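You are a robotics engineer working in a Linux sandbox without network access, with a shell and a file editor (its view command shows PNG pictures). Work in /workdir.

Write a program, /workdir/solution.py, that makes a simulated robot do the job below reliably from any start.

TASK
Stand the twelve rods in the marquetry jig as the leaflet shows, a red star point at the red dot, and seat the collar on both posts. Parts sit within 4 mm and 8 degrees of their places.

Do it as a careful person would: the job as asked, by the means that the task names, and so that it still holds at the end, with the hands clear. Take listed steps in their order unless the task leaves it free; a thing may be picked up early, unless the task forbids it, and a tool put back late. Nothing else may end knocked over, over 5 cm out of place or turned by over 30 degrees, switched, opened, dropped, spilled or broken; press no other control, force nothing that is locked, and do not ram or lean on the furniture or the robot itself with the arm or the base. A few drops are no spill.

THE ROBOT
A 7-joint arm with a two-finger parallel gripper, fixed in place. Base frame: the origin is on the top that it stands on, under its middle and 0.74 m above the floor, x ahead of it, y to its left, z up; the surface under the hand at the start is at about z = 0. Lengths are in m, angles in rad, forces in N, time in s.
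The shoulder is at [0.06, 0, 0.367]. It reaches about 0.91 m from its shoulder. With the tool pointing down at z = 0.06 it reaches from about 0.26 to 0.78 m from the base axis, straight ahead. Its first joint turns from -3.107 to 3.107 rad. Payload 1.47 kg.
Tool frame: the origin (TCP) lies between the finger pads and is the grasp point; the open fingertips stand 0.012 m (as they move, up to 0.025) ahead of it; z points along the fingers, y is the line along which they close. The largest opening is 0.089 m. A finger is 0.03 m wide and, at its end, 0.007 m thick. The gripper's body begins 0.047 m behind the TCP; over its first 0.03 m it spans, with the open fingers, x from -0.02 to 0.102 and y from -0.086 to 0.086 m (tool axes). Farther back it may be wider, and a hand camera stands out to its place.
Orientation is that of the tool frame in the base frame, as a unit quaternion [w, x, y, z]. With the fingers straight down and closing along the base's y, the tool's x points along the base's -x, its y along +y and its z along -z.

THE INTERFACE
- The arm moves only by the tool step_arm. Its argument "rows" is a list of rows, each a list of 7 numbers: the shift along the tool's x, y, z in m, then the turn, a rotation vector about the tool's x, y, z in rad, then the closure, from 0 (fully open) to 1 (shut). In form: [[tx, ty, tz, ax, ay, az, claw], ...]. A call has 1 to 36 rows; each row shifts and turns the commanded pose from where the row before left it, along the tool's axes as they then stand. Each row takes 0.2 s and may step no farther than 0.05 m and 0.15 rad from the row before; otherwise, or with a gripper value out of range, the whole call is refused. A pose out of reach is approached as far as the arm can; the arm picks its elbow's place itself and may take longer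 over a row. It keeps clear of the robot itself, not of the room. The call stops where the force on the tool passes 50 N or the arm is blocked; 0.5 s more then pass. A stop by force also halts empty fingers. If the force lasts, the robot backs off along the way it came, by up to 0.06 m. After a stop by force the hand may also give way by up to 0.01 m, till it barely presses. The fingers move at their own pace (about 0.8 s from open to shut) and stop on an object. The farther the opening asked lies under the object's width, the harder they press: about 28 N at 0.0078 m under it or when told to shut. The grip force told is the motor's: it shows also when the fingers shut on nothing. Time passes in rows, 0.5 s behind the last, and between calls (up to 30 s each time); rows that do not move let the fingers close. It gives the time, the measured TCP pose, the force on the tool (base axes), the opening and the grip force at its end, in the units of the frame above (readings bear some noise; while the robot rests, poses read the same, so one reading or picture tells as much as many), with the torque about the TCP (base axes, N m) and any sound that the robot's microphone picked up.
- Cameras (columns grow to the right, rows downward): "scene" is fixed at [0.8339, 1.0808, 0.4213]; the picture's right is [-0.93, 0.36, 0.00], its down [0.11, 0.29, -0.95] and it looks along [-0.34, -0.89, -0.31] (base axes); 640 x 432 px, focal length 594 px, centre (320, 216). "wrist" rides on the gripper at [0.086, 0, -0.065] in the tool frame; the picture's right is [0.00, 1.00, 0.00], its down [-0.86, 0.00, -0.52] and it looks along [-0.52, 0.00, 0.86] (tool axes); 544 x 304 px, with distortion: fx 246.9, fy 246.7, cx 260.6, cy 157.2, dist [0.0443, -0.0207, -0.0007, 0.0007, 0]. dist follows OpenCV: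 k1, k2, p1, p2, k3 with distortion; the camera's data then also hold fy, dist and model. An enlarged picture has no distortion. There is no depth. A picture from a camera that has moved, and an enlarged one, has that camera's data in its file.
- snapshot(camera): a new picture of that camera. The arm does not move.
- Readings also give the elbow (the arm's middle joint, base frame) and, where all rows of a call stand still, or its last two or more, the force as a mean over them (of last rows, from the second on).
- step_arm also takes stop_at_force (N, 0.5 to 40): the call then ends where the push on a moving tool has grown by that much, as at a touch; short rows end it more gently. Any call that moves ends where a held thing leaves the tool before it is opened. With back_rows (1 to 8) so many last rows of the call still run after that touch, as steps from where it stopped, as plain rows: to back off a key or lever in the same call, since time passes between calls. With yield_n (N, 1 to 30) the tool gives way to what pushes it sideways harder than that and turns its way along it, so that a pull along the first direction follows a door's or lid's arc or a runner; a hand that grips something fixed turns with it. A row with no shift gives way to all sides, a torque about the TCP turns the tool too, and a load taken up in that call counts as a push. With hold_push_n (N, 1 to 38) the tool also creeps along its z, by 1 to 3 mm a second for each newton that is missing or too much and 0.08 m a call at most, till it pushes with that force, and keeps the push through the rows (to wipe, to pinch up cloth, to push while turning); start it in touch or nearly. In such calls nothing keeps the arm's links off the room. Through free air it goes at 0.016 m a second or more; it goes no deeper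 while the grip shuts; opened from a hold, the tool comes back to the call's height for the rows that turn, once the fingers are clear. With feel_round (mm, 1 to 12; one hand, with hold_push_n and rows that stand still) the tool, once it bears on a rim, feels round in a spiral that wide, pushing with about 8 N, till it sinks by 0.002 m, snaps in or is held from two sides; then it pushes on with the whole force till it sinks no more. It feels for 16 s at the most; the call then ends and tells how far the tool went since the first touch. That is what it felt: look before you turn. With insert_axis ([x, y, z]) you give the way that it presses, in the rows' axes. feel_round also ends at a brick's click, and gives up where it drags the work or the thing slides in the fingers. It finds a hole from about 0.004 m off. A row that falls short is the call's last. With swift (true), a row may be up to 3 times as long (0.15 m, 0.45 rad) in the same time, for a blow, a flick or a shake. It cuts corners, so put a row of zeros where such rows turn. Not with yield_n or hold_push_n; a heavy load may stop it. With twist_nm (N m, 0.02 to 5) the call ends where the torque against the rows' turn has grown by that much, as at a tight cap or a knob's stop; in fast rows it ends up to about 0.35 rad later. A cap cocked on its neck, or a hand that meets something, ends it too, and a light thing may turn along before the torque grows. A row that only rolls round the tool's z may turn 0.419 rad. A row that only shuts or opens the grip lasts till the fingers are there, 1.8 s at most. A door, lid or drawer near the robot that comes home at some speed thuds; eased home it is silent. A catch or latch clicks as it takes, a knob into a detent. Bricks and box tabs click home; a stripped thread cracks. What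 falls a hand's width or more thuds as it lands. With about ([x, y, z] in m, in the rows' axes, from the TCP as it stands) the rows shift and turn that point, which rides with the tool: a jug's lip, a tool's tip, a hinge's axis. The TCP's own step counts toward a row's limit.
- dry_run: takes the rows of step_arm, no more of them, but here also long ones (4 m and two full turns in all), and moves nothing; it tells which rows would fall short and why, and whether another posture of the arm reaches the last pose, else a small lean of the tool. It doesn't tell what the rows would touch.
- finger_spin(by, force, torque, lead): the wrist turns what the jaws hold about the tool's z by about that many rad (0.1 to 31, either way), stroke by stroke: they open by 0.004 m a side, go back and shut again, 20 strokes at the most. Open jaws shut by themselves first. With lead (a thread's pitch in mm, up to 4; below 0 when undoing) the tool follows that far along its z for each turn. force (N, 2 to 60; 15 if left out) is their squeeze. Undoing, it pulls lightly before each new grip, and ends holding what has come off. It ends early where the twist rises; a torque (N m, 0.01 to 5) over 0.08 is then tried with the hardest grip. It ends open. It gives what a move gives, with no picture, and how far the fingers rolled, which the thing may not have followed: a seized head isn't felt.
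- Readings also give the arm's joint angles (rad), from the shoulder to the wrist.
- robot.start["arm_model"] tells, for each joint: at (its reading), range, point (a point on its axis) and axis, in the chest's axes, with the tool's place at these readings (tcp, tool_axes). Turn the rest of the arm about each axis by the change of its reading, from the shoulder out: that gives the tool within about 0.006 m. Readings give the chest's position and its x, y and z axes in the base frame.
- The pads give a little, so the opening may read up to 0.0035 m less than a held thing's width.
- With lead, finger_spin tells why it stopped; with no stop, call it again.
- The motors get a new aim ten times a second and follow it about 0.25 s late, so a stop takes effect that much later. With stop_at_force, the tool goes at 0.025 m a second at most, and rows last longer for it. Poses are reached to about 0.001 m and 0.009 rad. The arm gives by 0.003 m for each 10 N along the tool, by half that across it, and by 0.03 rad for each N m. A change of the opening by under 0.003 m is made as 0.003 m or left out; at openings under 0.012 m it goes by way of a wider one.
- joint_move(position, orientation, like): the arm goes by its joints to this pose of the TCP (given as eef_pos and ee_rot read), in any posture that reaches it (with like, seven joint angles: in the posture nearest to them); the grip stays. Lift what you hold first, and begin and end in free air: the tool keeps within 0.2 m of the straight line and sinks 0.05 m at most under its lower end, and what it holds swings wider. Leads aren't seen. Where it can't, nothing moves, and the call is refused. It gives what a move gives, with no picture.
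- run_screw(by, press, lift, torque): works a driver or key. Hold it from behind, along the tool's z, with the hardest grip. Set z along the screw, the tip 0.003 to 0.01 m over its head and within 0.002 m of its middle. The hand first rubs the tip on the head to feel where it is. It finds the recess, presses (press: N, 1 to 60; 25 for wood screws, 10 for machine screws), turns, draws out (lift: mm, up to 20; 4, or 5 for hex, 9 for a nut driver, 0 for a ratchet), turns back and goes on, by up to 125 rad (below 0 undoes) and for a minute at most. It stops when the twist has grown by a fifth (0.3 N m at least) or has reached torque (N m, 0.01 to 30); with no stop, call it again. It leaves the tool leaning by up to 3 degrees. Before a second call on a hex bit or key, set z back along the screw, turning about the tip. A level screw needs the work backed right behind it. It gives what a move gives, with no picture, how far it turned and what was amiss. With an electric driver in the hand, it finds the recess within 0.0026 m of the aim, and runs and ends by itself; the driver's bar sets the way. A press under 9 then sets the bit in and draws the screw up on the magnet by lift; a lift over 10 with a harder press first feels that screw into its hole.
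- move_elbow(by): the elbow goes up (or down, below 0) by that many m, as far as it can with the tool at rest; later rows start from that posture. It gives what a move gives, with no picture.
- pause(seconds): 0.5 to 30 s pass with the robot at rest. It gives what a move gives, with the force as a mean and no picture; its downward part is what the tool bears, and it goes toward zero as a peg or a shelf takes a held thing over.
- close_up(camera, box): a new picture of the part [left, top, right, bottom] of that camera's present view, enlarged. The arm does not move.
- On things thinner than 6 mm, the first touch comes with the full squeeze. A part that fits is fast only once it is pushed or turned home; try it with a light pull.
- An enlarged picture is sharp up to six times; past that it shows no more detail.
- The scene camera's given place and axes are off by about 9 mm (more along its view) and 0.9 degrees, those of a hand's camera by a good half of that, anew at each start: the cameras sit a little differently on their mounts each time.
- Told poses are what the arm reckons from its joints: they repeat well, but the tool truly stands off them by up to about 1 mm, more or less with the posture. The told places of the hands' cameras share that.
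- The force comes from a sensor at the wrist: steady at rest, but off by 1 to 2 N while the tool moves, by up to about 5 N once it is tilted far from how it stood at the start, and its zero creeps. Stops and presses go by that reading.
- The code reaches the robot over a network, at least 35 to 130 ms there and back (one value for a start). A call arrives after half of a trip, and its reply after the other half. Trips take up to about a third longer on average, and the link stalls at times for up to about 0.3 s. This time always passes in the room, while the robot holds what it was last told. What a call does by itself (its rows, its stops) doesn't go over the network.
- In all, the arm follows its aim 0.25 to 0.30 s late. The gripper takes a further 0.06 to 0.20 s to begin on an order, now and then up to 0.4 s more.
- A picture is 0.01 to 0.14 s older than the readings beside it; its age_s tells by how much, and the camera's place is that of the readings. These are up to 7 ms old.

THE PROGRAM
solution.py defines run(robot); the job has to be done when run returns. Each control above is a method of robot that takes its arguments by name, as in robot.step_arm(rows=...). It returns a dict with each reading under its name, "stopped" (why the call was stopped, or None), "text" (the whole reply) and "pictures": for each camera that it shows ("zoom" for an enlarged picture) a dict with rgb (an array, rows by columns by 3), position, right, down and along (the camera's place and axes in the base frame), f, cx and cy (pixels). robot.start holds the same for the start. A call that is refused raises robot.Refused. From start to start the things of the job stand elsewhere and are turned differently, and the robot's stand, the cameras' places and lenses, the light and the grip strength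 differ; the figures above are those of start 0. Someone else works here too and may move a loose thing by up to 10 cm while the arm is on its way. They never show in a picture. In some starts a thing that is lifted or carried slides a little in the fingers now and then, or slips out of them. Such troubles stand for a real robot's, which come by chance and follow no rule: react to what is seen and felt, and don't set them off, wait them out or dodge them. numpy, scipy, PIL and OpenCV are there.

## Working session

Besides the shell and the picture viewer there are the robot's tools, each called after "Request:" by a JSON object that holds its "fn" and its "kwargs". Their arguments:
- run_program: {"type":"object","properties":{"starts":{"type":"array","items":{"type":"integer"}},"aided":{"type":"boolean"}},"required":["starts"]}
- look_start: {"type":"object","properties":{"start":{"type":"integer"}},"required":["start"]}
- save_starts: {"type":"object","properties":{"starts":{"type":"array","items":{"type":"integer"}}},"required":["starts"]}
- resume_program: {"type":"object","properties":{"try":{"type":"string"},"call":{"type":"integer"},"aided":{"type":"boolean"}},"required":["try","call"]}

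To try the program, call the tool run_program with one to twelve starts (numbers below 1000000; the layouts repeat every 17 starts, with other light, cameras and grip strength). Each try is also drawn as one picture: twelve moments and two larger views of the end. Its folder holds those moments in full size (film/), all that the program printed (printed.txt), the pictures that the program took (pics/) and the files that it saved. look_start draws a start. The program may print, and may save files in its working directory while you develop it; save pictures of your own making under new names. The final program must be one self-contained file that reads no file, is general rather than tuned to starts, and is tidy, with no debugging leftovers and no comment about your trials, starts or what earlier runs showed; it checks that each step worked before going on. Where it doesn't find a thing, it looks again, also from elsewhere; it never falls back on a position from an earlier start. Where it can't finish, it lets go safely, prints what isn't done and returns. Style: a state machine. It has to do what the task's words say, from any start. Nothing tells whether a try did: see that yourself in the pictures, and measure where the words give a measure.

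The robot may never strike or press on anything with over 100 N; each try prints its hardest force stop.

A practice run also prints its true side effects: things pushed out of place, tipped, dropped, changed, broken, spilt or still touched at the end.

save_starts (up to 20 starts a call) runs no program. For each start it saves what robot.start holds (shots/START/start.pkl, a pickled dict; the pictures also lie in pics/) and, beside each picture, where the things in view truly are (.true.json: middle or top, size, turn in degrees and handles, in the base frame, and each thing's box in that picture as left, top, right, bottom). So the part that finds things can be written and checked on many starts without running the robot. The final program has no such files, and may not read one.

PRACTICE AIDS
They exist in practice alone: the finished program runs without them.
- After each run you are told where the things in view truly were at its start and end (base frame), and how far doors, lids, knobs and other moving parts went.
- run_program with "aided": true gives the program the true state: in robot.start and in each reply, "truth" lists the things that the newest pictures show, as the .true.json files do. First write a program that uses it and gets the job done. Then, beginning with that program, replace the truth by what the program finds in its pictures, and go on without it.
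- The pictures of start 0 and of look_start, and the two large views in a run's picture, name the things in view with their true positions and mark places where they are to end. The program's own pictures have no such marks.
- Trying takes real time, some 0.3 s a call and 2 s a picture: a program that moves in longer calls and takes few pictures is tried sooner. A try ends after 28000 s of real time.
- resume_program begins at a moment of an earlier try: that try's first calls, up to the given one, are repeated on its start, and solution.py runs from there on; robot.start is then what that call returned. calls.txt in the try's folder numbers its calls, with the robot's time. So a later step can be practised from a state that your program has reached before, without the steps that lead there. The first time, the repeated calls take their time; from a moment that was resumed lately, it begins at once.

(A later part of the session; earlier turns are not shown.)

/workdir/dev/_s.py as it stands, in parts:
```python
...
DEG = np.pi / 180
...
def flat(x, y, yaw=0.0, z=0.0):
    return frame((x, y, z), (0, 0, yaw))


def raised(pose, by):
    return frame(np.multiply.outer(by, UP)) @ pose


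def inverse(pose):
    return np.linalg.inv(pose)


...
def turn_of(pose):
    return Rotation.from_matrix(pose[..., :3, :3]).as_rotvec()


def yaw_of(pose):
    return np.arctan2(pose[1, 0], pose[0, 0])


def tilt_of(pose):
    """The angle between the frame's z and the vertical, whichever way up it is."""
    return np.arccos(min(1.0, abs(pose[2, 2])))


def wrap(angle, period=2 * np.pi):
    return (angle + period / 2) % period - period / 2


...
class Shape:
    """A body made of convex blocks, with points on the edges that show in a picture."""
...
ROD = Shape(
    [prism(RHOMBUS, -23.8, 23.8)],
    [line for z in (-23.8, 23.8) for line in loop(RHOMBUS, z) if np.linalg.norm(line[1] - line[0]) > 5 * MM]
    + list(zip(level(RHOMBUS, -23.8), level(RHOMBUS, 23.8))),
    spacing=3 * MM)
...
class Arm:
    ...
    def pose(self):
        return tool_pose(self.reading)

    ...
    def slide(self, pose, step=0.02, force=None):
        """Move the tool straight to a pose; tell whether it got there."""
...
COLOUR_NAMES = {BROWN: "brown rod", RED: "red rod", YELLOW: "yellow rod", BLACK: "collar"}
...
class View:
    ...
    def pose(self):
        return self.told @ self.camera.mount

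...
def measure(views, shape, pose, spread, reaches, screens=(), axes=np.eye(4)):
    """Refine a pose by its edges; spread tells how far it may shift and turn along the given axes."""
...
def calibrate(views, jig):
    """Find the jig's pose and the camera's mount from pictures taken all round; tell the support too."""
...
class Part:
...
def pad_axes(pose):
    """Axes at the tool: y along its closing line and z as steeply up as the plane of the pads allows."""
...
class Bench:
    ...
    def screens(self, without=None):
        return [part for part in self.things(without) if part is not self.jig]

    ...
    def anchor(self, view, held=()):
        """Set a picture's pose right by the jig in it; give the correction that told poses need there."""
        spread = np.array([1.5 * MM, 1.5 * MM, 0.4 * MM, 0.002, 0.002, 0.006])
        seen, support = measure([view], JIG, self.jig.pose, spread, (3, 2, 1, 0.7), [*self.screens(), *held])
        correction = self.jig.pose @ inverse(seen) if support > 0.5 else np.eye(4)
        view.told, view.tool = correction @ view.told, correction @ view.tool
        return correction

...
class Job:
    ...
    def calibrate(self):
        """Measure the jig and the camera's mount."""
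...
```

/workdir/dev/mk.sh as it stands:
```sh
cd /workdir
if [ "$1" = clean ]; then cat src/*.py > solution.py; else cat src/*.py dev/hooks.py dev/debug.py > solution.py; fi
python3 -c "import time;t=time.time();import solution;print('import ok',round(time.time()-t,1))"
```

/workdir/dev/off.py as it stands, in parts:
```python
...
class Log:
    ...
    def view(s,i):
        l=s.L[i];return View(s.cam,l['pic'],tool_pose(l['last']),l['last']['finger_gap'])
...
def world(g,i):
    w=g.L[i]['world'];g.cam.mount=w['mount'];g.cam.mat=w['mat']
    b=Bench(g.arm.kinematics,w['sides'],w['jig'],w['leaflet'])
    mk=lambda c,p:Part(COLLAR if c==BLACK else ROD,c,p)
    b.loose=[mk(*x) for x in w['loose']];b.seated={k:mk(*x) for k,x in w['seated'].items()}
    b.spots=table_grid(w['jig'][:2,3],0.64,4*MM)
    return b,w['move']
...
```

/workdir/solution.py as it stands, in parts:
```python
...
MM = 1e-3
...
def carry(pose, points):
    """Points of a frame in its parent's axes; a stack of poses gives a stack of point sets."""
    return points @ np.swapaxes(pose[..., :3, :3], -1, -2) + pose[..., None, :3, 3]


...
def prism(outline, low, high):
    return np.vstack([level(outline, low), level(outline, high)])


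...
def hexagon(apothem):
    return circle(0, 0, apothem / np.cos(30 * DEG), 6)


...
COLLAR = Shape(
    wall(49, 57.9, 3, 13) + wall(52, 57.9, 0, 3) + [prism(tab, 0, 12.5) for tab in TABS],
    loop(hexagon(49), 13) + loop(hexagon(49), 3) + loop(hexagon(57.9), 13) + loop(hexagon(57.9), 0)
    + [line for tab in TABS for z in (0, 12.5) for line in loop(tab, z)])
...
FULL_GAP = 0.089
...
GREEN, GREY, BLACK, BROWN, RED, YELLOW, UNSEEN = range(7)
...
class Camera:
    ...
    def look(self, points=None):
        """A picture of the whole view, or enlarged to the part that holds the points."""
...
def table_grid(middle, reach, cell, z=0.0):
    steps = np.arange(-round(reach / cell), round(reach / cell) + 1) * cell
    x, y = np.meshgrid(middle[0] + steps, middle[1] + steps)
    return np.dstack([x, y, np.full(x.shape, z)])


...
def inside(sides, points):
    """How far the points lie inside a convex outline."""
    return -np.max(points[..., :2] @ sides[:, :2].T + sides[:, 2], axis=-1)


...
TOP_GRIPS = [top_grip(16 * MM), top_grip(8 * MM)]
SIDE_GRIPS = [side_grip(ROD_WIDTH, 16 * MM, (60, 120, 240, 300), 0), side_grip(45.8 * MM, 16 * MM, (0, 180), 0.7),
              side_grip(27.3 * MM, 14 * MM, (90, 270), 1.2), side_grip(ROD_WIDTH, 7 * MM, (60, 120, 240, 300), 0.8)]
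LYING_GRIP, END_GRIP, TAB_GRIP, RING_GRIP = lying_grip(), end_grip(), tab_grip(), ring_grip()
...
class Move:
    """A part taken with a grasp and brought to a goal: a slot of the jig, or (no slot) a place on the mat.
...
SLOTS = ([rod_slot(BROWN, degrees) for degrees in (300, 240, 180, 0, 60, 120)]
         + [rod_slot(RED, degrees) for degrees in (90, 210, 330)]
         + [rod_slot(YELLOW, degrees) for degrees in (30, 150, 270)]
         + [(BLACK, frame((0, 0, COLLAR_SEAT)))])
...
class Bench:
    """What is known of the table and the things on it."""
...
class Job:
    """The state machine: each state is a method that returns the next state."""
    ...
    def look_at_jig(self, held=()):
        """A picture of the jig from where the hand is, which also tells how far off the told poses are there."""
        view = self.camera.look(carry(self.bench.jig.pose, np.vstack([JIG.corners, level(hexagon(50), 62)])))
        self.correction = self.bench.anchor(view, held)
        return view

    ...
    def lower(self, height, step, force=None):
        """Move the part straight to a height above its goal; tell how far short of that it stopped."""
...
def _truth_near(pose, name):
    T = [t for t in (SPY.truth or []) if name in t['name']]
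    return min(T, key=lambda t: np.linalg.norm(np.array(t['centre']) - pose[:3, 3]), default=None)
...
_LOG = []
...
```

```bash
cd /workdir/dev && cat > v2.py <<'EOF'
from off import *
g=Log('016_start1');L=g.L
# true jig centre from the seated rods
w=L[160]['world'];J=w['jig']
acc=[]
for i in range(100,200):
    if not L[i].get('truth') or 'look_at_jig' not in L[i]['tag'] and 'examine' not in L[i]['tag']: continue
    P=np.array([t['centre'] for t in L[i]['truth'] if 'brown' in t['name']])
    if len(P)==6: acc.append(P.mean(0))
print('true brown mean',np.mean(acc,0)*1e3,'own jig',J[:3,3]*1e3)
T=J.copy();T[:2,3]=np.mean(acc,0)[:2]
for i,l in enumerate(L):
    if 'look_at_jig/insert' in l['tag']:
        b,m=world(g,i);v=g.view(i);part=Part(ROD,m['colour'],v.tool@inverse(m['grasp']))
        told=v.tool.copy()
        C=b.anchor(v,[part])
        t=min((t for t in L[i+1]['truth']+l['truth'] if COLOUR_NAMES[m['colour']].split()[0] in t['name']),key=lambda t:np.linalg.norm(np.array(t['centre'])-part.pose[:3,3]))
        own=C@part.pose
        d=J[:3,:3].T@((np.array(t['centre'])-T[:3,3])-(own[:3,3]-J[:3,3]))*1e3
        print(i,l['n'],'slot',m['slot'],'corr',(own-part.pose)[:3,3]*1e3,np.round(turn_of(C)/DEG,2),'true-own(jig axes)',d,'tilt',t['tilt'],'yaw',round(wrap(t['yaw']*DEG-yaw_of(own),np.pi)/DEG,1),'own tilt',round(tilt_of(own)/DEG,1), 'tool x in jig',(J[:3,:3].T@told[:3,0])[:2].round(2))
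print(L[19]['truth'][0])
EOF
python3 v2.py; sed -n 45,60p ../runs/016_start1/calls.txt | cut -c1-260
```

```text
true brown mean [435.192  59.942  37.   ] own jig [434.613  59.618   0.   ]
19 45 slot 0 corr [-0.179 -0.534 -0.554] [ 0.03 -0.04  0.18] true-own(jig axes) [-0.006 -0.786  1.439] tilt 0 yaw 0.0 own tilt 0.1 tool x in jig [-0.51 -0.86]
28 78 slot 0 corr [-0.983 -0.368 -0.406] [ 0.01 -0.11  0.05] true-own(jig axes) [-0.24   0.193 -0.129] tilt 0 yaw 0.3 own tilt 0.3 tool x in jig [-1.    0.01]
35 100 slot 1 corr [ 0.623  0.61  -0.417] [-0.11 -0.   -0.04] true-own(jig axes) [ 0.91  -0.611  0.347] tilt 0 yaw 0.1 own tilt 0.1 tool x in jig [ 1. -0.]
42 122 slot 2 corr [ 0.95  -0.57  -0.596] [-0.02  0.06 -0.01] true-own(jig axes) [-0.281 -0.03   0.094] tilt 0 yaw -0.0 own tilt 0.3 tool x in jig [ 0.5  -0.86]
49 146 slot 3 corr [-0.231 -0.946 -0.522] [ 0.07 -0.05  0.03] true-own(jig axes) [-0.608 -0.831  0.494] tilt 1 yaw -0.1 own tilt 0.1 tool x in jig [-0.5  -0.87]
58 182 slot 4 corr [ 0.823 -0.552 -0.558] [ 0.05  0.03 -0.08] true-own(jig axes) [ 0.389 -0.297  0.728] tilt 0 yaw -0.0 own tilt 0.3 tool x in jig [ 0.5  -0.87]
69 241 slot 5 corr [ 1.134  0.526 -0.381] [-0.02  0.   -0.01] true-own(jig axes) [-0.091  0.298  0.366] tilt 1 yaw -0.0 own tilt 0.3 tool x in jig [1. 0.]
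80 282 slot 6 corr [-0.164 -0.563 -0.734] [-0.02  0.02  0.05] true-own(jig axes) [-1.236 -0.961  0.347] tilt 1 yaw -0.1 own tilt 0.1 tool x in jig [-0.49 -0.87]
87 304 slot 7 corr [-0.176  1.109 -0.402] [-0.07 -0.06 -0.01] true-own(jig axes) [0.156 0.442 0.42 ] tilt 0 yaw 1.1 own tilt 0.1 tool x in jig [0.49 0.87]
94 327 slot 8 corr [-0.88  -0.47  -0.627] [ 0.02 -0.07 -0.06] true-own(jig axes) [-1.295  0.836  0.488] tilt 0 yaw 0.1 own tilt 0.1 tool x in jig [-1. -0.]
101 349 slot 9 corr [-0.035 -0.903 -0.487] [ 0.05 -0.01  0.06] true-own(jig axes) [-0.558 -0.499  0.687] tilt 0 yaw 0.8 own tilt 0.0 tool x in jig [-0.49 -0.87]
110 381 slot 9 corr [-1.184 -0.389 -0.379] [ 0.01 -0.13 -0.03] true-own(jig axes) [-0.224 -0.174 -0.039] tilt 0 yaw -0.8 own tilt 0.2 tool x in jig [-1.    0.01]
117 403 slot 10 corr [ 1.006 -0.291 -0.626] [-0.01  0.05 -0.02] true-own(jig axes) [-0.735 -0.182  1.047] tilt 1 yaw -1.0 own tilt 0.1 tool x in jig [ 0.47 -0.88]
126 435 slot 10 corr [-0.649  0.234 -0.586] [ 0.01 -0.01 -0.03] true-own(jig axes) [-0.387  1.375  0.721] tilt 1 yaw -0.2 own tilt 0.2 tool x in jig [-0.48  0.88]
146 522 slot 11 corr [ 0.139  1.126 -0.667] [-0.07 -0.02  0.02] true-own(jig axes) [-0.001  1.31   0.243] tilt 180 yaw 0.1 own tilt 0.2 tool x in jig [0.49 0.87]
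155 554 slot 11 corr [ 0.106 -0.834 -0.339] [0.01 0.06 0.09] true-own(jig axes) [-0.561 -0.114 -0.036] tilt 180 yaw -1.2 own tilt 0.1 tool x in jig [-0.48 -0.88]
{'name': 'red marquetry rod', 'centre': [0.509, 0.233, 0.025], 'size': [0.045, 0.027, 0.05], 'yaw': -54.0, 'tilt': 0, 'foot_top_z': [0.0, 0.05]}
45 61.9 s close_up
46 62.0 s close_up
47 63.1 s step_arm
48 64.8 s step_arm
49 67.4 s step_arm
50 69.3 s step_arm
51 70.1 s step_arm
52 72.3 s joint_move
53 74.2 s joint_move
54 77.6 s step_arm
55 79.5 s step_arm
56 80.6 s step_arm
57 82.0 s step_arm
58 83.7 s step_arm
59 86.4 s joint_move
60 86.5 s close_up
```

```bash
cd /workdir/dev && cat > mkres.py <<'EOF'
"""python3 dev/mkres.py RUN LOGINDEX [experiment.py] : append a resume stub to solution.py (debug build); experiment(j) is run"""
import pickle,sys,base64,zlib,glob,numpy as np
L=sum((pickle.load(open(f,'rb')) for f in sorted(glob.glob(f'/workdir/runs/{sys.argv[1]}/log*.pkl'))),[]);i=int(sys.argv[2])
w=L[0]['wrist']
st=dict(L[0]['start']);st.pop('truth',None);st['pictures']={'wrist':{**w,'rgb':np.zeros_like(w['rgb'])}}
blob=base64.b64encode(zlib.compress(pickle.dumps((st,L[i]['world'])))).decode()
print('resume at call',L[i]['n'],L[i]['tag'])
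open('/workdir/solution.py','a').write(f'''
import base64 as _b64, zlib as _zl
_ST, _W = _pickle.loads(_zl.decompress(_b64.b64decode("{blob}")))
def _run(robot):
    global JOB
    robot.start = _ST
    _LOG[0] = dict(tag='start', start={{k: v for k, v in _ST.items() if k != 'pictures'}}, wrist=_ST['pictures']['wrist'])
    JOB = j = Job(robot); w = _W
    j.arm.reading = robot.pause(seconds=0.5); j.arm.aim = j.arm.pose; j.arm.closure = 1 - j.arm.gap / FULL_GAP
    j.camera.mount, j.camera.mat = w['mount'], w['mat']
    j.bench = b = Bench(j.kinematics, w['sides'], w['jig'], w['leaflet'])
    mk = lambda c, p: Part(COLLAR if c == BLACK else ROD, c, p)
    b.loose = [mk(*x) for x in w['loose']]; b.seated = {{k: mk(*x) for k, x in w['seated'].items()}}
    b.spots = table_grid(w['jig'][:2, 3], 0.7, 4 * MM); b.spots[inside(b.mat, b.spots) < 0.015] = np.nan
    m = w['move']
    if m:
        grip = next(g for g in [*TOP_GRIPS, TAB_GRIP, *SIDE_GRIPS, END_GRIP, RING_GRIP] if g.width == m['width'])
        j.move = Move(mk(m['colour'], m['pose']), grip, m['slot'], m['grasp'], m['goal'], m.get('lift', 0.0135 if m['colour'] in (RED, YELLOW) else 0), 0)
        if robot.last['finger_force'] > 5:
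            j.laden = True; j.arm.closure = 1 - (grip.width - 10 * MM) / FULL_GAP
    experiment(j)
''' + open(sys.argv[3]).read())
EOF
cat > x1.py <<'EOF'
def show(j, tag=''):
    j.camera.look(carry(j.bench.jig.pose, prism(hexagon(52), 40, 75)))
    J = j.bench.jig.pose.copy(); J[:2, 3] += (0.00058, 0.00032)
    out = []
    for s, (c, h) in enumerate(SLOTS[:12]):
        t = _truth_near(J @ h, COLOUR_NAMES[c].split()[0])
        if t is None: continue
        d = (inverse(J) @ np.r_[t['centre'], 1])[:3] - h[:3, 3]
        if np.linalg.norm(d[:2]) > 0.01: continue
        o = h[:2, 3] / np.linalg.norm(h[:2, 3])
        out.append(f"{s}:({d[:2] @ o * 1e3:.1f},{(d[1] * o[0] - d[0] * o[1]) * 1e3:.1f},{d[2] * 1e3:.0f}|{wrap(t['yaw'] * DEG - yaw_of(J @ h), np.pi) / DEG:.0f},{t['tilt']})")
    print(tag, ' '.join(out))
EOF
cat x1.py > x2.py; cat >> x2.py <<'EOF'
def experiment(j):
    arm, move, part = j.arm, j.move, j.move.part
    j.look_at_jig([part]); show(j, 'before')
    rim = 0.05
    j.lower(rim + 3 * MM, 3 * MM, 10)
    for h in np.arange(2, -7, -1):
        s = j.lower(rim + h * MM, 1 * MM)
        r = arm.robot.pause(seconds=0.5)
        F = arm.pose[:3, :3].T @ np.array(r['contact_force'])
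        print(h, 'short', round(s * 1e3, 1), 'F tool', F.round(1), 'T', (arm.pose[:3, :3].T @ np.array(r['torque'])).round(2), 'gap', arm.gap)
        if abs(F[2]) > 15: show(j, 'hard')
        if abs(F[2]) > 28: break
    show(j, 'after')
EOF
cd .. && sh dev/mk.sh && python3 dev/mkres.py 016_start1 102 dev/x2.py && python3 -c "import solution"
```

```text
import ok 1.3
resume at call 350 350:look_close/has_slid/insert
```

Request:
{"fn": "resume_program", "kwargs": {"try": "016_start1", "call": 350, "aided": true}}

```text
start 1: the program ran to its end; ended at 533 s after 23 calls; force stops 0; side effects: yosegi yellow1 is still touched; picture: runs/017_start1/film.png
truly, at the start (base frame, m): red marquetry rod middle [0.509, 0.233, 0.025], turned -54.0 degrees; yellow marquetry rod middle [0.255, -0.047, 0.025], turned -118.0 degrees; red marquetry rod middle [0.704, 0.215, 0.025], turned 61.0 degrees; yellow marquetry rod middle [0.666, 0.438, 0.025], turned 149.0 degrees; red marquetry rod middle [0.334, -0.094, 0.025], turned -4.0 degrees; yellow marquetry rod middle [0.346, -0.172, 0.025], turned -145.0 degrees; brown marquetry rod middle [0.621, 0.243, 0.025], turned 79.0 degrees; brown marquetry rod middle [0.655, 0.085, 0.025], turned -10.0 degrees; brown marquetry rod middle [0.607, 0.388, 0.025], turned -82.0 degrees; brown marquetry rod middle [0.23, 0.086, 0.025], turned -162.0 degrees; brown marquetry rod middle [0.157, -0.084, 0.025], turned -125.0 degrees; brown marquetry rod middle [0.449, -0.211, 0.025], turned -81.0 degrees; clamping collar middle [0.397, -0.362, 0.007], turned -51.0 degrees; leaflet middle [0.708, -0.111, 0.133], turned -136.0 degrees
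truly, at the end (base frame, m): red marquetry rod middle [0.419, 0.075, 0.037], turned -46.0 degrees; yellow marquetry rod middle [0.442, 0.082, 0.085], turned -104.0 degrees; red marquetry rod middle [0.459, 0.065, 0.037], turned 14.0 degrees; yellow marquetry rod middle [0.666, 0.438, 0.025], turned 149.0 degrees; red marquetry rod middle [0.43, 0.037, 0.037], turned 75.0 degrees; brown marquetry rod middle [0.447, 0.02, 0.037], turned -164.0 degrees; brown marquetry rod middle [0.475, 0.049, 0.037], turned -106.0 degrees; brown marquetry rod middle [0.464, 0.089, 0.037], turned -44.0 degrees; brown marquetry rod middle [0.425, 0.101, 0.037], turned -166.0 degrees; brown marquetry rod middle [0.394, 0.07, 0.037], turned 75.0 degrees; brown marquetry rod middle [0.406, 0.03, 0.037], turned 136.0 degrees; clamping collar middle [0.397, -0.362, 0.007], turned -51.0 degrees; leaflet middle [0.708, -0.111, 0.133], turned -136.0 degrees
before 0:(-0.7,-0.3,-0|-0,0) 1:(-0.4,1.1,-0|1,0) 2:(-0.2,0.5,-0|1,0) 3:(-1.1,0.2,-0|1,0) 4:(0.3,-0.8,-0|-1,0) 5:(0.4,0.9,-0|-0,0) 6:(-1.4,0.1,-0|-1,0) 7:(-1.7,0.7,-0|-0,0) 8:(-0.7,-0.1,-0|-2,0) 9:(-0.2,-0.6,57|1,0)
2 short 0.8 F tool [0.4 0.  0.2] T [-0.01 -0.04 -0.01] gap 0.0236
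1 short 0.5 F tool [-0.1  0.3  0.1] T [ 0.04  0.02 -0.02] gap 0.0236
0 short 0.5 F tool [0.2 0.3 0.3] T [ 0.03 -0.02 -0.01] gap 0.0236
-1 short 0.5 F tool [0.2 0.1 0.3] T [ 0.01 -0.03 -0.01] gap 0.0236
-2 short 0.4 F tool [0.1 0.1 0.1] T [ 0.01 -0.02 -0.01] gap 0.0236
-3 short 0.8 F tool [ 0.   0.2 -1.2] T [-0.03 -0.03  0.  ] gap 0.0236
-4 short 1.6 F tool [-0.1 -0.  -2.7] T [-0.03 -0.03  0.  ] gap 0.0236
-5 short 2.3 F tool [-0.3  0.3 -4.2] T [-0.05 -0.    0.01] gap 0.0236
-6 short 3.0 F tool [-1.3  1.3 -7.3] T [-0.07 -0.01  0.02] gap 0.0236
after 0:(-0.7,-0.3,-0|-1,0) 1:(-0.4,1.1,-0|1,0) 2:(-0.2,0.5,-0|1,0) 3:(-1.1,0.2,-0|1,0) 4:(0.3,-0.8,-0|-1,0) 5:(0.4,0.9,-0|-0,0) 6:(-2.1,0.8,-0|-1,0) 7:(-0.7,0.9,-0|-0,0) 8:(0.1,-1.3,-0|-1,1) 9:(-1.2,-0.9,48|1,0)
real 18 s, cpu 0 s
```

```bash
cd /workdir/dev && cat x1.py > x2.py; cat >> x2.py <<'EOF'
def experiment(j):
    arm, move, part = j.arm, j.move, j.move.part
    j.look_at_jig([part])
    rim = 0.05
    j.lower(rim + 3 * MM, 3 * MM, 10)
    for h in np.arange(-4, -16, -1):
        s = j.lower(rim + h * MM, 1 * MM)
        r = arm.robot.pause(seconds=0.5)
        F = arm.pose[:3, :3].T @ np.array(r['contact_force'])
        print(h, 'short', round(s * 1e3, 1), 'F tool', F.round(1), 'T', (arm.pose[:3, :3].T @ np.array(r['torque'])).round(2), 'gap', arm.gap)
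        if h % 3 == 0: show(j, 'hard')
        if abs(F[2]) > 28: break
    show(j, 'after')
EOF
cd .. && sh dev/mk.sh && python3 dev/mkres.py 016_start1 102 dev/x2.py && python3 -c "import solution"
```

```text
import ok 0.8
resume at call 350 350:look_close/has_slid/insert
```

Request:
{"fn": "resume_program", "kwargs": {"try": "016_start1", "call": 350, "aided": true}}

```text
start 1: the program ran to its end; ended at 540 s after 32 calls; force stops 0; side effects: yosegi yellow1 is still touched; picture: runs/018_start1/film.png
truly, at the start (base frame, m): red marquetry rod middle [0.509, 0.233, 0.025], turned -54.0 degrees; yellow marquetry rod middle [0.255, -0.047, 0.025], turned -118.0 degrees; red marquetry rod middle [0.704, 0.215, 0.025], turned 61.0 degrees; yellow marquetry rod middle [0.666, 0.438, 0.025], turned 149.0 degrees; red marquetry rod middle [0.334, -0.094, 0.025], turned -4.0 degrees; yellow marquetry rod middle [0.346, -0.172, 0.025], turned -145.0 degrees; brown marquetry rod middle [0.621, 0.243, 0.025], turned 79.0 degrees; brown marquetry rod middle [0.655, 0.085, 0.025], turned -10.0 degrees; brown marquetry rod middle [0.607, 0.388, 0.025], turned -82.0 degrees; brown marquetry rod middle [0.23, 0.086, 0.025], turned -162.0 degrees; brown marquetry rod middle [0.157, -0.084, 0.025], turned -125.0 degrees; brown marquetry rod middle [0.449, -0.211, 0.025], turned -81.0 degrees; clamping collar middle [0.397, -0.362, 0.007], turned -51.0 degrees; leaflet middle [0.708, -0.111, 0.133], turned -136.0 degrees
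truly, at the end (base frame, m): red marquetry rod middle [0.419, 0.076, 0.037], turned -45.0 degrees; yellow marquetry rod middle [0.442, 0.082, 0.073], turned -104.0 degrees; red marquetry rod middle [0.459, 0.065, 0.037], turned 16.0 degrees; yellow marquetry rod middle [0.666, 0.438, 0.025], turned 149.0 degrees; red marquetry rod middle [0.43, 0.037, 0.037], turned 75.0 degrees; brown marquetry rod middle [0.447, 0.02, 0.037], turned -165.0 degrees; brown marquetry rod middle [0.476, 0.049, 0.037], turned -105.0 degrees; brown marquetry rod middle [0.465, 0.089, 0.037], turned -44.0 degrees; brown marquetry rod middle [0.425, 0.101, 0.037], turned -166.0 degrees; brown marquetry rod middle [0.394, 0.07, 0.037], turned 75.0 degrees; brown marquetry rod middle [0.406, 0.03, 0.037], turned 136.0 degrees; clamping collar middle [0.397, -0.362, 0.007], turned -51.0 degrees; leaflet middle [0.708, -0.111, 0.133], turned -136.0 degrees
-4 short 1.8 F tool [-0.4  1.  -2.9] T [-0.04 -0.    0.01] gap 0.0236
-5 short 2.3 F tool [-0.7  1.3 -4.4] T [-0.08 -0.01  0.01] gap 0.0236
-6 short 3.3 F tool [-0.1  2.6 -7.2] T [-0.12 -0.01  0.02] gap 0.0236
hard 0:(0.2,-0.0,-0|-1,0) 1:(-0.4,1.1,-0|-0,0) 2:(-0.2,0.5,-0|1,0) 3:(-0.4,-0.5,-0|1,0) 4:(0.3,-0.8,-0|-1,0) 5:(0.4,0.9,-0|-0,0) 6:(-1.4,0.1,-0|-1,0) 7:(-0.7,0.9,-0|-0,0) 8:(0.1,-1.3,-0|-1,1) 9:(-1.2,-0.9,48|-0,0)
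-7 short 4.2 F tool [ 0.5  2.8 -8.8] T [-0.11  0.03  0.01] gap 0.0236
-8 short 5.0 F tool [ 0.2  0.1 -0. ] T [-0.01 -0.05 -0.01] gap 0.0236
-9 short 1.1 F tool [-0.1  0.2  0.1] T [ 0.02 -0.03 -0.01] gap 0.0236
hard 0:(0.2,-0.0,-0|-0,0) 1:(-0.4,1.1,-0|-0,0) 2:(-0.2,0.5,-0|1,0) 3:(-0.4,-0.5,-0|1,0) 4:(0.3,-0.8,-0|-1,0) 5:(0.4,0.9,-0|-0,0) 6:(-1.4,0.1,-0|-0,0) 7:(-0.7,0.9,-0|-0,0) 8:(0.1,-1.3,-0|1,0) 9:(-1.2,-0.9,43|1,0)
-10 short 0.8 F tool [0.3 0.3 0.2] T [ 0.02 -0.06 -0.  ] gap 0.0236
-11 short 0.6 F tool [0.  0.3 0.2] T [ 0.05 -0.03 -0.01] gap 0.0236
-12 short 0.6 F tool [0.2 0.1 0.1] T [ 0.02 -0.04 -0.01] gap 0.0236
hard 0:(0.2,-0.0,-0|-0,0) 1:(-0.4,1.1,-0|-0,0) 2:(-0.2,0.5,-0|1,0) 3:(-0.4,-0.5,-0|1,0) 4:(0.3,-0.8,-0|-1,0) 5:(0.4,0.9,-0|-0,0) 6:(-1.4,0.1,-0|-0,0) 7:(-0.7,0.9,-0|-0,0) 8:(0.1,-1.3,-0|1,0) 9:(-1.2,-0.9,39|1,0)
-13 short 0.4 F tool [0.1 0.  0.1] T [ 0.   -0.04 -0.01] gap 0.0236
-14 short 0.4 F tool [0.  0.2 0.1] T [ 0.01 -0.02 -0.01] gap 0.0236
-15 short 0.5 F tool [0.1 0.2 0.2] T [ 0.02 -0.04 -0.01] gap 0.0236
hard 0:(0.2,-0.0,-0|-0,0) 1:(-0.4,1.1,-0|-0,0) 2:(-0.2,0.5,-0|1,0) 3:(-0.4,-0.5,-0|1,0) 4:(0.3,-0.8,-0|-1,0) 5:(0.4,0.9,-0|-0,0) 6:(-1.4,0.1,-0|-0,0) 7:(-0.7,0.9,-0|-0,0) 8:(0.1,-1.3,-0|1,0) 9:(-1.2,-0.9,36|1,0)
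after 0:(0.2,-0.0,-0|-0,0) 1:(-0.4,1.1,-0|-0,0) 2:(-0.2,0.5,-0|1,0) 3:(-0.4,-0.5,-0|1,0) 4:(0.3,-0.8,-0|-1,0) 5:(0.4,0.9,-0|-0,0) 6:(-1.4,0.1,-0|-0,0) 7:(-0.7,0.9,-0|-0,0) 8:(0.1,-1.3,-0|1,0) 9:(-1.2,-0.9,36|1,0)
real 26 s, cpu 0 s
```

```bash
cd /workdir/dev && cat x1.py > x2.py; cat >> x2.py <<'EOF'
def experiment(j):
    arm, move, part = j.arm, j.move, j.move.part
    j.look_at_jig([part]); show(j, 'before')
    rim = 0.05; goal = move.goal
    def raw(rows, **k):
        r = arm.robot.step_arm(rows=[[*row, arm.closure] for row in rows], **k)
        arm.reading = r; arm.aim = arm.pose
        return r
    for mode in ('yield', 'plain', 'yield'):
      for dx, dy in ((0, 0), (1.5, 0), (0, 1.5), (-1.5, 0), (0, -1.5)):
        move.goal = goal
        j.lower(rim + 3 * MM, 3 * MM)
        move.goal = goal @ flat(dx * MM, dy * MM)
        j.lower(rim + 3 * MM, 3 * MM)
        p0 = arm.pose; t0 = arm.reading['time']
        try:
            r = raw([[0, 0, 0.002, 0, 0, 0]] * 7, stop_at_force=25, **({'yield_n': 2} if mode == 'yield' else {}))
        except arm.robot.Refused:
            r = raw([[0, 0, 0.002, 0, 0, 0]] * 7, yield_n=2)
        d = inverse(goal) @ arm.pose @ inverse(p0) @ goal
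        print(mode, dx, dy, 'moved', (goal[:3, :3].T @ (arm.pose - p0)[:3, 3] * 1e3).round(1), (turn_of(d) / DEG).round(1), 'F', r['contact_force'], 't', round(r['time'] - t0, 1))
        if (dx, dy) == (0, 0): print(r['text'][:300].replace('\n', ' ')); show(j, 'in')
        arm.slide(raised(arm.aim, 0.012), 4 * MM)
      show(j, 'after')
EOF
cd .. && sh dev/mk.sh && python3 dev/mkres.py 016_start1 147 dev/x2.py && python3 -c "import solution"
```

```text
import ok 1.3
resume at call 523 523:look_close/has_slid/insert
```

Request:
{"fn": "resume_program", "kwargs": {"try": "016_start1", "call": 523, "aided": true}}

```text
start 1: the program ran to its end; ended at 790 s after 4 calls; force stops 0; side effects: none; picture: runs/019_start1/film.png
truly, at the start (base frame, m): red marquetry rod middle [0.509, 0.233, 0.025], turned -54.0 degrees; yellow marquetry rod middle [0.255, -0.047, 0.025], turned -118.0 degrees; red marquetry rod middle [0.704, 0.215, 0.025], turned 61.0 degrees; yellow marquetry rod middle [0.666, 0.438, 0.025], turned 149.0 degrees; red marquetry rod middle [0.334, -0.094, 0.025], turned -4.0 degrees; yellow marquetry rod middle [0.346, -0.172, 0.025], turned -145.0 degrees; brown marquetry rod middle [0.621, 0.243, 0.025], turned 79.0 degrees; brown marquetry rod middle [0.655, 0.085, 0.025], turned -10.0 degrees; brown marquetry rod middle [0.607, 0.388, 0.025], turned -82.0 degrees; brown marquetry rod middle [0.23, 0.086, 0.025], turned -162.0 degrees; brown marquetry rod middle [0.157, -0.084, 0.025], turned -125.0 degrees; brown marquetry rod middle [0.449, -0.211, 0.025], turned -81.0 degrees; clamping collar middle [0.397, -0.362, 0.007], turned -51.0 degrees; leaflet middle [0.708, -0.111, 0.133], turned -136.0 degrees
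truly, at the end (base frame, m): red marquetry rod middle [0.418, 0.075, 0.037], turned -46.0 degrees; yellow marquetry rod middle [0.441, 0.082, 0.037], turned -106.0 degrees; red marquetry rod middle [0.458, 0.065, 0.037], turned 14.0 degrees; yellow marquetry rod middle [0.666, 0.437, 0.025], turned 148.0 degrees; red marquetry rod middle [0.43, 0.037, 0.037], turned 75.0 degrees; yellow marquetry rod middle [0.311, -0.068, 0.012], turned 176.0 degrees; brown marquetry rod middle [0.447, 0.02, 0.037], turned -164.0 degrees; brown marquetry rod middle [0.475, 0.049, 0.037], turned -106.0 degrees; brown marquetry rod middle [0.465, 0.089, 0.037], turned -46.0 degrees; brown marquetry rod middle [0.424, 0.101, 0.037], turned -166.0 degrees; brown marquetry rod middle [0.394, 0.07, 0.037], turned 74.0 degrees; brown marquetry rod middle [0.406, 0.03, 0.037], turned 136.0 degrees; clamping collar middle [0.397, -0.362, 0.007], turned -51.0 degrees; leaflet middle [0.708, -0.111, 0.133], turned -136.0 degrees
before 0:(-0.7,-0.3,-0|-1,0) 1:(-0.4,1.1,-0|1,0) 2:(-0.2,0.5,-0|1,0) 3:(-0.4,-0.5,-0|-1,0) 4:(0.6,0.2,-0|-1,0) 5:(0.4,0.9,-0|-1,0) 6:(-1.4,1.5,-0|-1,0) 7:(-0.7,0.9,-0|-0,0) 8:(-0.9,-1.0,-0|-1,0) 9:(-1.4,0.1,-0|-1,0)
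Traceback (most recent call last):
  File "solution.py", line 1884, in run
    _run(SPY)
    ~~~~^^^^^
  File "solution.py", line 1910, in _run
    experiment(j)
    ~~~~~~~~~~^^^
  File "solution.py", line 1934, in experiment
    j.lower(rim + 3 * MM, 3 * MM)
    ~~~~~~~^^^^^^^^^^^^^^^^^^^^^^
  File "solution.py", line 1689, in lower
    self.check_hold()
    ~~~~~~~~~~~~~~~^^
  File "solution.py", line 1668, in check_hold
    raise Trouble("the part slipped out")
<run_path>.Trouble: the part slipped out

real 2 s, cpu 0 s
```

```bash
cd /workdir && sh dev/mk.sh && python3 dev/mkres.py 016_start1 102 dev/x2.py && python3 -c "import solution"
```

```text
import ok 0.9
resume at call 350 350:look_close/has_slid/insert
```

Request:
{"fn": "resume_program", "kwargs": {"try": "016_start1", "call": 350, "aided": true}}

```text
start 1: the program ran to its end; ended at 595 s after 69 calls; force stops 0; side effects: yosegi yellow1 is still touched; picture: runs/020_start1/film.png
truly, at the start (base frame, m): red marquetry rod middle [0.509, 0.233, 0.025], turned -54.0 degrees; yellow marquetry rod middle [0.255, -0.047, 0.025], turned -118.0 degrees; red marquetry rod middle [0.704, 0.215, 0.025], turned 61.0 degrees; yellow marquetry rod middle [0.666, 0.438, 0.025], turned 149.0 degrees; red marquetry rod middle [0.334, -0.094, 0.025], turned -4.0 degrees; yellow marquetry rod middle [0.346, -0.172, 0.025], turned -145.0 degrees; brown marquetry rod middle [0.621, 0.243, 0.025], turned 79.0 degrees; brown marquetry rod middle [0.655, 0.085, 0.025], turned -10.0 degrees; brown marquetry rod middle [0.607, 0.388, 0.025], turned -82.0 degrees; brown marquetry rod middle [0.23, 0.086, 0.025], turned -162.0 degrees; brown marquetry rod middle [0.157, -0.084,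 0.025], turned -125.0 degrees; brown marquetry rod middle [0.449, -0.211, 0.025], turned -81.0 degrees; clamping collar middle [0.397, -0.362, 0.007], turned -51.0 degrees; leaflet middle [0.708, -0.111, 0.133], turned -136.0 degrees
truly, at the end (base frame, m): red marquetry rod middle [0.417, 0.076, 0.038], turned -45.0 degrees; yellow marquetry rod middle [0.438, 0.081, 0.083], turned -104.0 degrees; red marquetry rod middle [0.459, 0.066, 0.037], turned 17.0 degrees; yellow marquetry rod middle [0.666, 0.438, 0.025], turned 149.0 degrees; red marquetry rod middle [0.43, 0.037, 0.037], turned 73.0 degrees; brown marquetry rod middle [0.447, 0.02, 0.037], turned -165.0 degrees; brown marquetry rod middle [0.475, 0.048, 0.037], turned -105.0 degrees; brown marquetry rod middle [0.465, 0.09, 0.037], turned -45.0 degrees; brown marquetry rod middle [0.424, 0.101, 0.037], turned -164.0 degrees; brown marquetry rod middle [0.394, 0.07, 0.038], turned 76.0 degrees; brown marquetry rod middle [0.406, 0.03, 0.037], turned 136.0 degrees; clamping collar middle [0.397, -0.362, 0.007], turned -51.0 degrees; leaflet middle [0.708, -0.111, 0.133], turned -136.0 degrees
 1.4 -0.2 -5.7] [ 0.4 -0.  -0. ] F [-5.6, 0.2, 17.8] t 2.0
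after 0:(-0.5,-1.2,-0|-0,0) 1:(-0.4,1.1,-0|-0,0) 2:(-0.2,0.5,-0|1,0) 3:(0.3,0.2,-0|-0,0) 4:(0.6,0.2,-0|1,0) 5:(0.4,0.9,-0|1,0) 6:(-0.7,2.2,-0|1,0) 7:(-0.7,0.9,-0|-0,0) 8:(0.1,-1.3,-0|-0,0) 9:(-2.4,-0.2,52|1,1)
plain 0 0 moved [  0.2   0.9 -15.2] [0.  0.1 0. ] F [0.7, 0.0, 0.3] t 2.1
time: 544.5 eef_pos: [0.4392, 0.0826, 0.1069] ee_rot: [0.002, 0.798, -0.603, -0.001] contact_force: [0.7, 0.0, 0.3] torque: [0.05, -0.09, 0.01] finger_gap: 0.0236 finger_force: 24.9 joint angles: [0.244, 0.213, -0.028, 2.545, 0.017, 0.389, 1.497] elbow: [0.1701, 0.0259, 0.642] joints allow a turn ab
in 0:(-0.5,-1.2,-0|-0,0) 1:(-0.4,1.1,-0|-0,0) 2:(-0.2,0.5,-0|1,0) 3:(0.3,0.2,-0|-0,0) 4:(0.6,0.2,-0|1,0) 5:(0.4,0.9,-0|1,3) 6:(-0.7,2.2,1|1,3) 7:(-0.7,0.9,-0|-0,0) 8:(0.1,-1.3,-0|-0,0) 9:(-1.7,1.1,33|1,1)
plain 1.5 0 moved [  0.9  -0.4 -14.1] [-0. -0. -0.] F [-0.2, -0.2, -0.1] t 2.1
plain 0 1.5 moved [ -0.6   0.3 -14.2] [-0. -0. -0.] F [-0.2, -0.2, 0.0] t 2.1
plain -1.5 0 moved [  0.3   0.1 -13.7] [-0. -0. -0.] F [-0.2, -0.1, 0.1] t 2.0
plain 0 -1.5 moved [-0.1 -1.3 -5.4] [ 0.1 -0.   0. ] F [-8.3, -0.6, 19.5] t 2.1
after 0:(-0.5,-1.2,-0|-0,0) 1:(-0.4,1.1,-0|-0,0) 2:(-0.2,0.5,-0|1,0) 3:(0.3,0.2,-0|-0,0) 4:(0.6,0.2,-0|1,0) 5:(0.4,0.9,-0|1,0) 6:(-0.0,1.5,-0|1,0) 7:(-0.7,0.9,-0|-2,0) 8:(0.3,-0.3,-0|1,0) 9:(-0.9,-1.8,52|1,1)
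yield 0 0 moved [  0.3  -0.4 -13.7] [ 0. -0. -0.] F [-0.2, -0.3, -0.3] t 2.1
time: 571.7 eef_pos: [0.4403, 0.0832, 0.1064] ee_rot: [-0.003, 0.796, -0.605, 0.001] contact_force: [-0.2, -0.3, -0.3] torque: [0.05, -0.02, 0.01] finger_gap: 0.0236 finger_force: 25.6 joint angles: [0.248, 0.213, -0.03, 2.55, 0.023, 0.372, 1.497] elbow: [0.1699, 0.026, 0.6418] joints allow a turn a
in 0:(-0.5,-1.2,-0|-0,0) 1:(-0.4,1.1,-0|-0,0) 2:(-0.2,0.5,-0|1,0) 3:(0.3,0.2,-0|-0,0) 4:(0.6,0.2,-0|1,0) 5:(0.4,0.9,-0|1,0) 6:(-0.0,1.5,-0|1,0) 7:(-0.7,0.9,-0|-2,0) 8:(0.3,-0.3,-0|1,0) 9:(-1.4,0.1,32|1,0)
yield 1.5 0 moved [ -0.4   0.3 -14.1] [ 0.  0. -0.] F [-0.1, -0.2, -0.2] t 2.0
yield 0 1.5 moved [  0.2   0.1 -14.7] [0.  0.1 0. ] F [-0.2, -0.2, -0.1] t 2.1
yield -1.5 0 moved [  0.4   0.1 -14.3] [ 0. -0. -0.] F [-0.5, -0.2, 0.0] t 2.0
yield 0 -1.5 moved [ -1.8   3.9 -13.5] [ 0.2  0.4 -0.1] F [1.9, 0.3, 0.5] t 2.1
after 0:(-0.5,-1.2,-0|-0,0) 1:(-0.4,1.1,-0|-0,0) 2:(-0.2,0.5,-0|1,0) 3:(0.3,0.2,-0|-0,0) 4:(0.6,0.2,-0|1,0) 5:(0.4,0.9,1|1,6) 6:(-0.0,1.5,1|-0,7) 7:(-0.7,0.9,-0|-2,0) 8:(0.3,-0.3,-0|2,0) 9:(-3.2,2.7,46|1,1)
real 73 s, cpu 0 s
```

```bash
cd /workdir && grep -v "^time" runs/020_start1/printed.txt | head -12 | cut -c1-300; ls runs/020_start1; python3 - <<'EOF'
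import pickle
L=pickle.load(open('/workdir/runs/020_start1/log00.pkl','rb'))
print(L[2]['last'].keys())
EOF
```

```text
before 0:(-0.7,-0.3,-0|-0,0) 1:(-0.4,1.1,-0|1,0) 2:(-0.2,0.5,-0|1,0) 3:(-1.1,0.2,-0|1,0) 4:(0.3,-0.8,-0|-1,0) 5:(0.4,0.9,-0|-0,0) 6:(-1.4,0.1,-0|-1,0) 7:(-1.7,0.7,-0|-0,0) 8:(-0.7,-0.1,-0|-2,0) 9:(-0.2,-0.6,57|1,0)
yield 0 0 moved [ 0.9 -0.6 -6.2] [ 0.   0.1 -0.7] F [-6.6, -1.2, 18.7] t 2.0
in 0:(-0.7,-0.3,-0|-2,0) 1:(-0.4,1.1,-0|1,0) 2:(-0.2,0.5,-0|1,0) 3:(-1.1,0.2,-0|1,0) 4:(0.3,-0.8,-0|-1,0) 5:(0.4,0.9,-0|-0,0) 6:(-1.4,0.1,-0|-1,0) 7:(-1.7,0.7,-0|-0,0) 8:(0.1,-1.3,-0|-2,1) 9:(-1.2,-0.9,48|-0,1)
yield 1.5 0 moved [ -0.2  -0.6 -13.2] [ 0.  0. -0.] F [0.1, -0.3, 0.0] t 2.1
yield 0 1.5 moved [ -0.2  -0.1 -14.9] [-0.  -0.   0.1] F [-0.1, -0.4, -0.2] t 2.1
yield -1.5 0 moved [  0.    0.3 -14.2] [ 0. -0.  0.] F [0.0, -0.2, -0.1] t 2.2
yield 0 -1.5 moved [ 1.4 -0.2 -5.7] [ 0.4 -0.  -0. ] F [-5.6, 0.2, 17.8] t 2.0
after 0:(-0.5,-1.2,-0|-0,0) 1:(-0.4,1.1,-0|-0,0) 2:(-0.2,0.5,-0|1,0) 3:(0.3,0.2,-0|-0,0) 4:(0.6,0.2,-0|1,0) 5:(0.4,0.9,-0|1,0) 6:(-0.7,2.2,-0|1,0) 7:(-0.7,0.9,-0|-0,0) 8:(0.1,-1.3,-0|-0,0) 9:(-2.4,-0.2,52|1,1)
plain 0 0 moved [  0.2   0.9 -15.2] [0.  0.1 0. ] F [0.7, 0.0, 0.3] t 2.1
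in 0:(-0.5,-1.2,-0|-0,0) 1:(-0.4,1.1,-0|-0,0) 2:(-0.2,0.5,-0|1,0) 3:(0.3,0.2,-0|-0,0) 4:(0.6,0.2,-0|1,0) 5:(0.4,0.9,-0|1,3) 6:(-0.7,2.2,1|1,3) 7:(-0.7,0.9,-0|-0,0) 8:(0.1,-1.3,-0|-0,0) 9:(-1.7,1.1,33|1,1)
plain 1.5 0 moved [  0.9  -0.4 -14.1] [-0. -0. -0.] F [-0.2, -0.2, -0.1] t 2.1
plain 0 1.5 moved [ -0.6   0.3 -14.2] [-0. -0. -0.] F [-0.2, -0.2, 0.0] t 2.1
calls.txt
film
film.png
log00.pkl
pics
printed.txt
solution.py
dict_keys(['stopped', 'time', 'eef_pos', 'ee_rot', 'contact_force', 'mean force', 'torque', 'finger_gap', 'finger_force', 'joint angles', 'elbow', 'chest position', 'chest axes'])
```

```bash
cd /workdir/dev && cat > v3.py <<'EOF'
from off import *
import _s
g=Log('016_start1');L=g.L
J0=_s.JIG
cal=[i for i,l in enumerate(L) if 'look_at/calibrate' in l['tag']];print(cal)
anch=[i for i,l in enumerate(L) if 'look_at_jig/insert' in l['tag']]
gr=[i for i,l in enumerate(L) if 'look_close/take' in l['tag']]
for s,dz in ((1,0),(0.997,0),(1.003,0),(1,0.5),(1,-0.5)):
    f=lambda p:np.array(p)*(s,s,1)+(0,0,dz*MM)
    _s.JIG=Shape([f(b) for b in J0.blocks],[(f(a),f(b)) for a,b in J0.lines])
    b,m=world(g,20);g.cam.mount=np.eye(4)
    pose,mount,sup=calibrate([g.view(i) for i in cal],b.jig.pose)
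    zs=[];ss=[];xs=[];rz=[];rs=[]
    for i in anch:
        b,m=world(g,i);g.cam.mount=mount;v=g.view(i);part=Part(ROD,m['colour'],v.tool@inverse(m['grasp']))
        seen,su=measure([v],_s.JIG,pose,np.array([3*MM,3*MM,3*MM,.002,.002,.006]),(3,2,1,.7),[*b.screens(),part])
        zs.append(seen[2,3]*1e3);ss.append(su);xs.append(v.tool[:3,0]@(seen-pose)[:3,3]*1e3)
    for i in gr:
        b,m=world(g,i);g.cam.mount=mount;v=g.view(i)
        p,su=measure([v],ROD,v.tool@inverse(m['grasp']),np.array([3*MM,1*MM,3*MM,.4*DEG,.3*DEG,1*DEG]),(2.5,1.5,1,.7),axes=pad_axes(v.tool))
        rz.append(p[2,3]*1e3-25);rs.append(su)
    print(s,dz,'mount',mount[:3,3]*1e3,turn_of(mount)*1e3,'sup %.3f'%sup,'jig z %.2f+-%.2f x %.2f sup %.3f'%(np.mean(zs),np.std(zs),np.mean(xs),np.mean(ss)),'rod z %.2f+-%.2f sup %.2f'%(np.mean(rz),np.std(rz),np.mean(rs)))
EOF
python3 v3.py
```

```text
[5, 6, 7, 8, 9]
1 0 mount [  4.307   4.456 -10.566] [15.602 -9.994 -8.546] sup 0.744 jig z 0.69+-0.15 x -0.82 sup 0.797 rod z 0.47+-0.42 sup 0.79
0.997 0 mount [ 4.332  4.526 -9.534] [ 15.858 -10.112  -8.403] sup 0.741 jig z 0.38+-0.16 x -1.12 sup 0.803 rod z -0.32+-0.42 sup 0.80
1.003 0 mount [  4.28    4.401 -11.605] [15.388 -9.879 -8.647] sup 0.746 jig z 1.00+-0.16 x -0.52 sup 0.799 rod z 1.29+-0.43 sup 0.79
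1 0.5 mount [  4.331   4.726 -10.996] [ 15.642 -10.067  -8.426] sup 0.744 jig z 0.70+-0.15 x -0.81 sup 0.798 rod z 0.96+-0.42 sup 0.79
1 -0.5 mount [  4.281   4.186 -10.136] [15.565 -9.919 -8.669] sup 0.745 jig z 0.69+-0.15 x -0.82 sup 0.798 rod z -0.01+-0.42 sup 0.80
```

```bash
cd /workdir/dev && cat > v4.py <<'EOF'
from off import *
g=Log('016_start1');L=g.L
anch=[i for i,l in enumerate(L) if 'look_at_jig/insert' in l['tag']]
gr=[i for i,l in enumerate(L) if 'look_close/take' in l['tag']]
for cal in ([5,6,7,8,9],[5,6,7,8,9,28,35],[5,6,7,8,9,28,35,30,37],[5,7,9,28,35,30,37]):
    b,m=world(g,20);g.cam.mount=np.eye(4)
    pose,mount,sup=calibrate([g.view(i) for i in cal],b.jig.pose)
    zs=[];ss=[];xs=[];rz=[];rs=[];E=[]
    for i in anch:
        b,m=world(g,i);g.cam.mount=mount;b.jig.pose=pose
        k=max(k for k in gr if k<i);b0,m0=world(g,k);g.cam.mount=mount;v=g.view(k)
        p,su=measure([v],ROD,v.tool@inverse(m0['grasp']),np.array([2*MM,.7*MM,.4*MM,.4*DEG,.3*DEG,1*DEG]),(2.5,1.5,1,.7),axes=pad_axes(v.tool))
        gp=inverse(p)@v.tool
        v=g.view(i);part=Part(ROD,m['colour'],v.tool@inverse(gp))
        C=b.anchor(v,[part]);own=C@part.pose
        t=min((t for t in L[i+1]['truth']+L[i]['truth'] if COLOUR_NAMES[m['colour']].split()[0] in t['name']),key=lambda t:np.linalg.norm(np.array(t['centre'])-own[:3,3]))
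        E.append(v.tool[:3,:3].T@((np.array(t['centre'])-(0.435192,0.059942,0))-(own[:3,3]-pose[:3,3]))*1e3);zs.append((own-part.pose)[2,3]*1e3)
    print(cal,'mount',mount[:3,3]*1e3,turn_of(mount)*1e3,'sup %.3f'%sup,'zcorr %.2f'%np.mean(zs),'err tool',np.mean(E,0),np.std(E,0))
EOF
python3 v4.py
```

```text
[5, 6, 7, 8, 9] mount [  4.307   4.456 -10.566] [15.602 -9.994 -8.546] sup 0.744 zcorr -0.52 err tool [ 0.621  0.16  -0.453] [0.522 0.416 0.399]
[5, 6, 7, 8, 9, 28, 35] mount [  4.54    3.449 -10.445] [ 13.359 -10.611  -7.388] sup 0.742 zcorr -0.19 err tool [ 0.249  0.167 -0.278] [0.538 0.423 0.409]
[5, 6, 7, 8, 9, 28, 35, 30, 37] mount [  4.592   3.09  -10.34 ] [ 12.443 -10.731  -6.97 ] sup 0.749 zcorr -0.04 err tool [ 0.078  0.16  -0.187] [0.552 0.425 0.414]
[5, 7, 9, 28, 35, 30, 37] mount [  4.649   2.749 -10.298] [ 11.413 -10.912  -7.436] sup 0.756 zcorr 0.05 err tool [-0.03   0.13  -0.144] [0.562 0.431 0.41 ]
```

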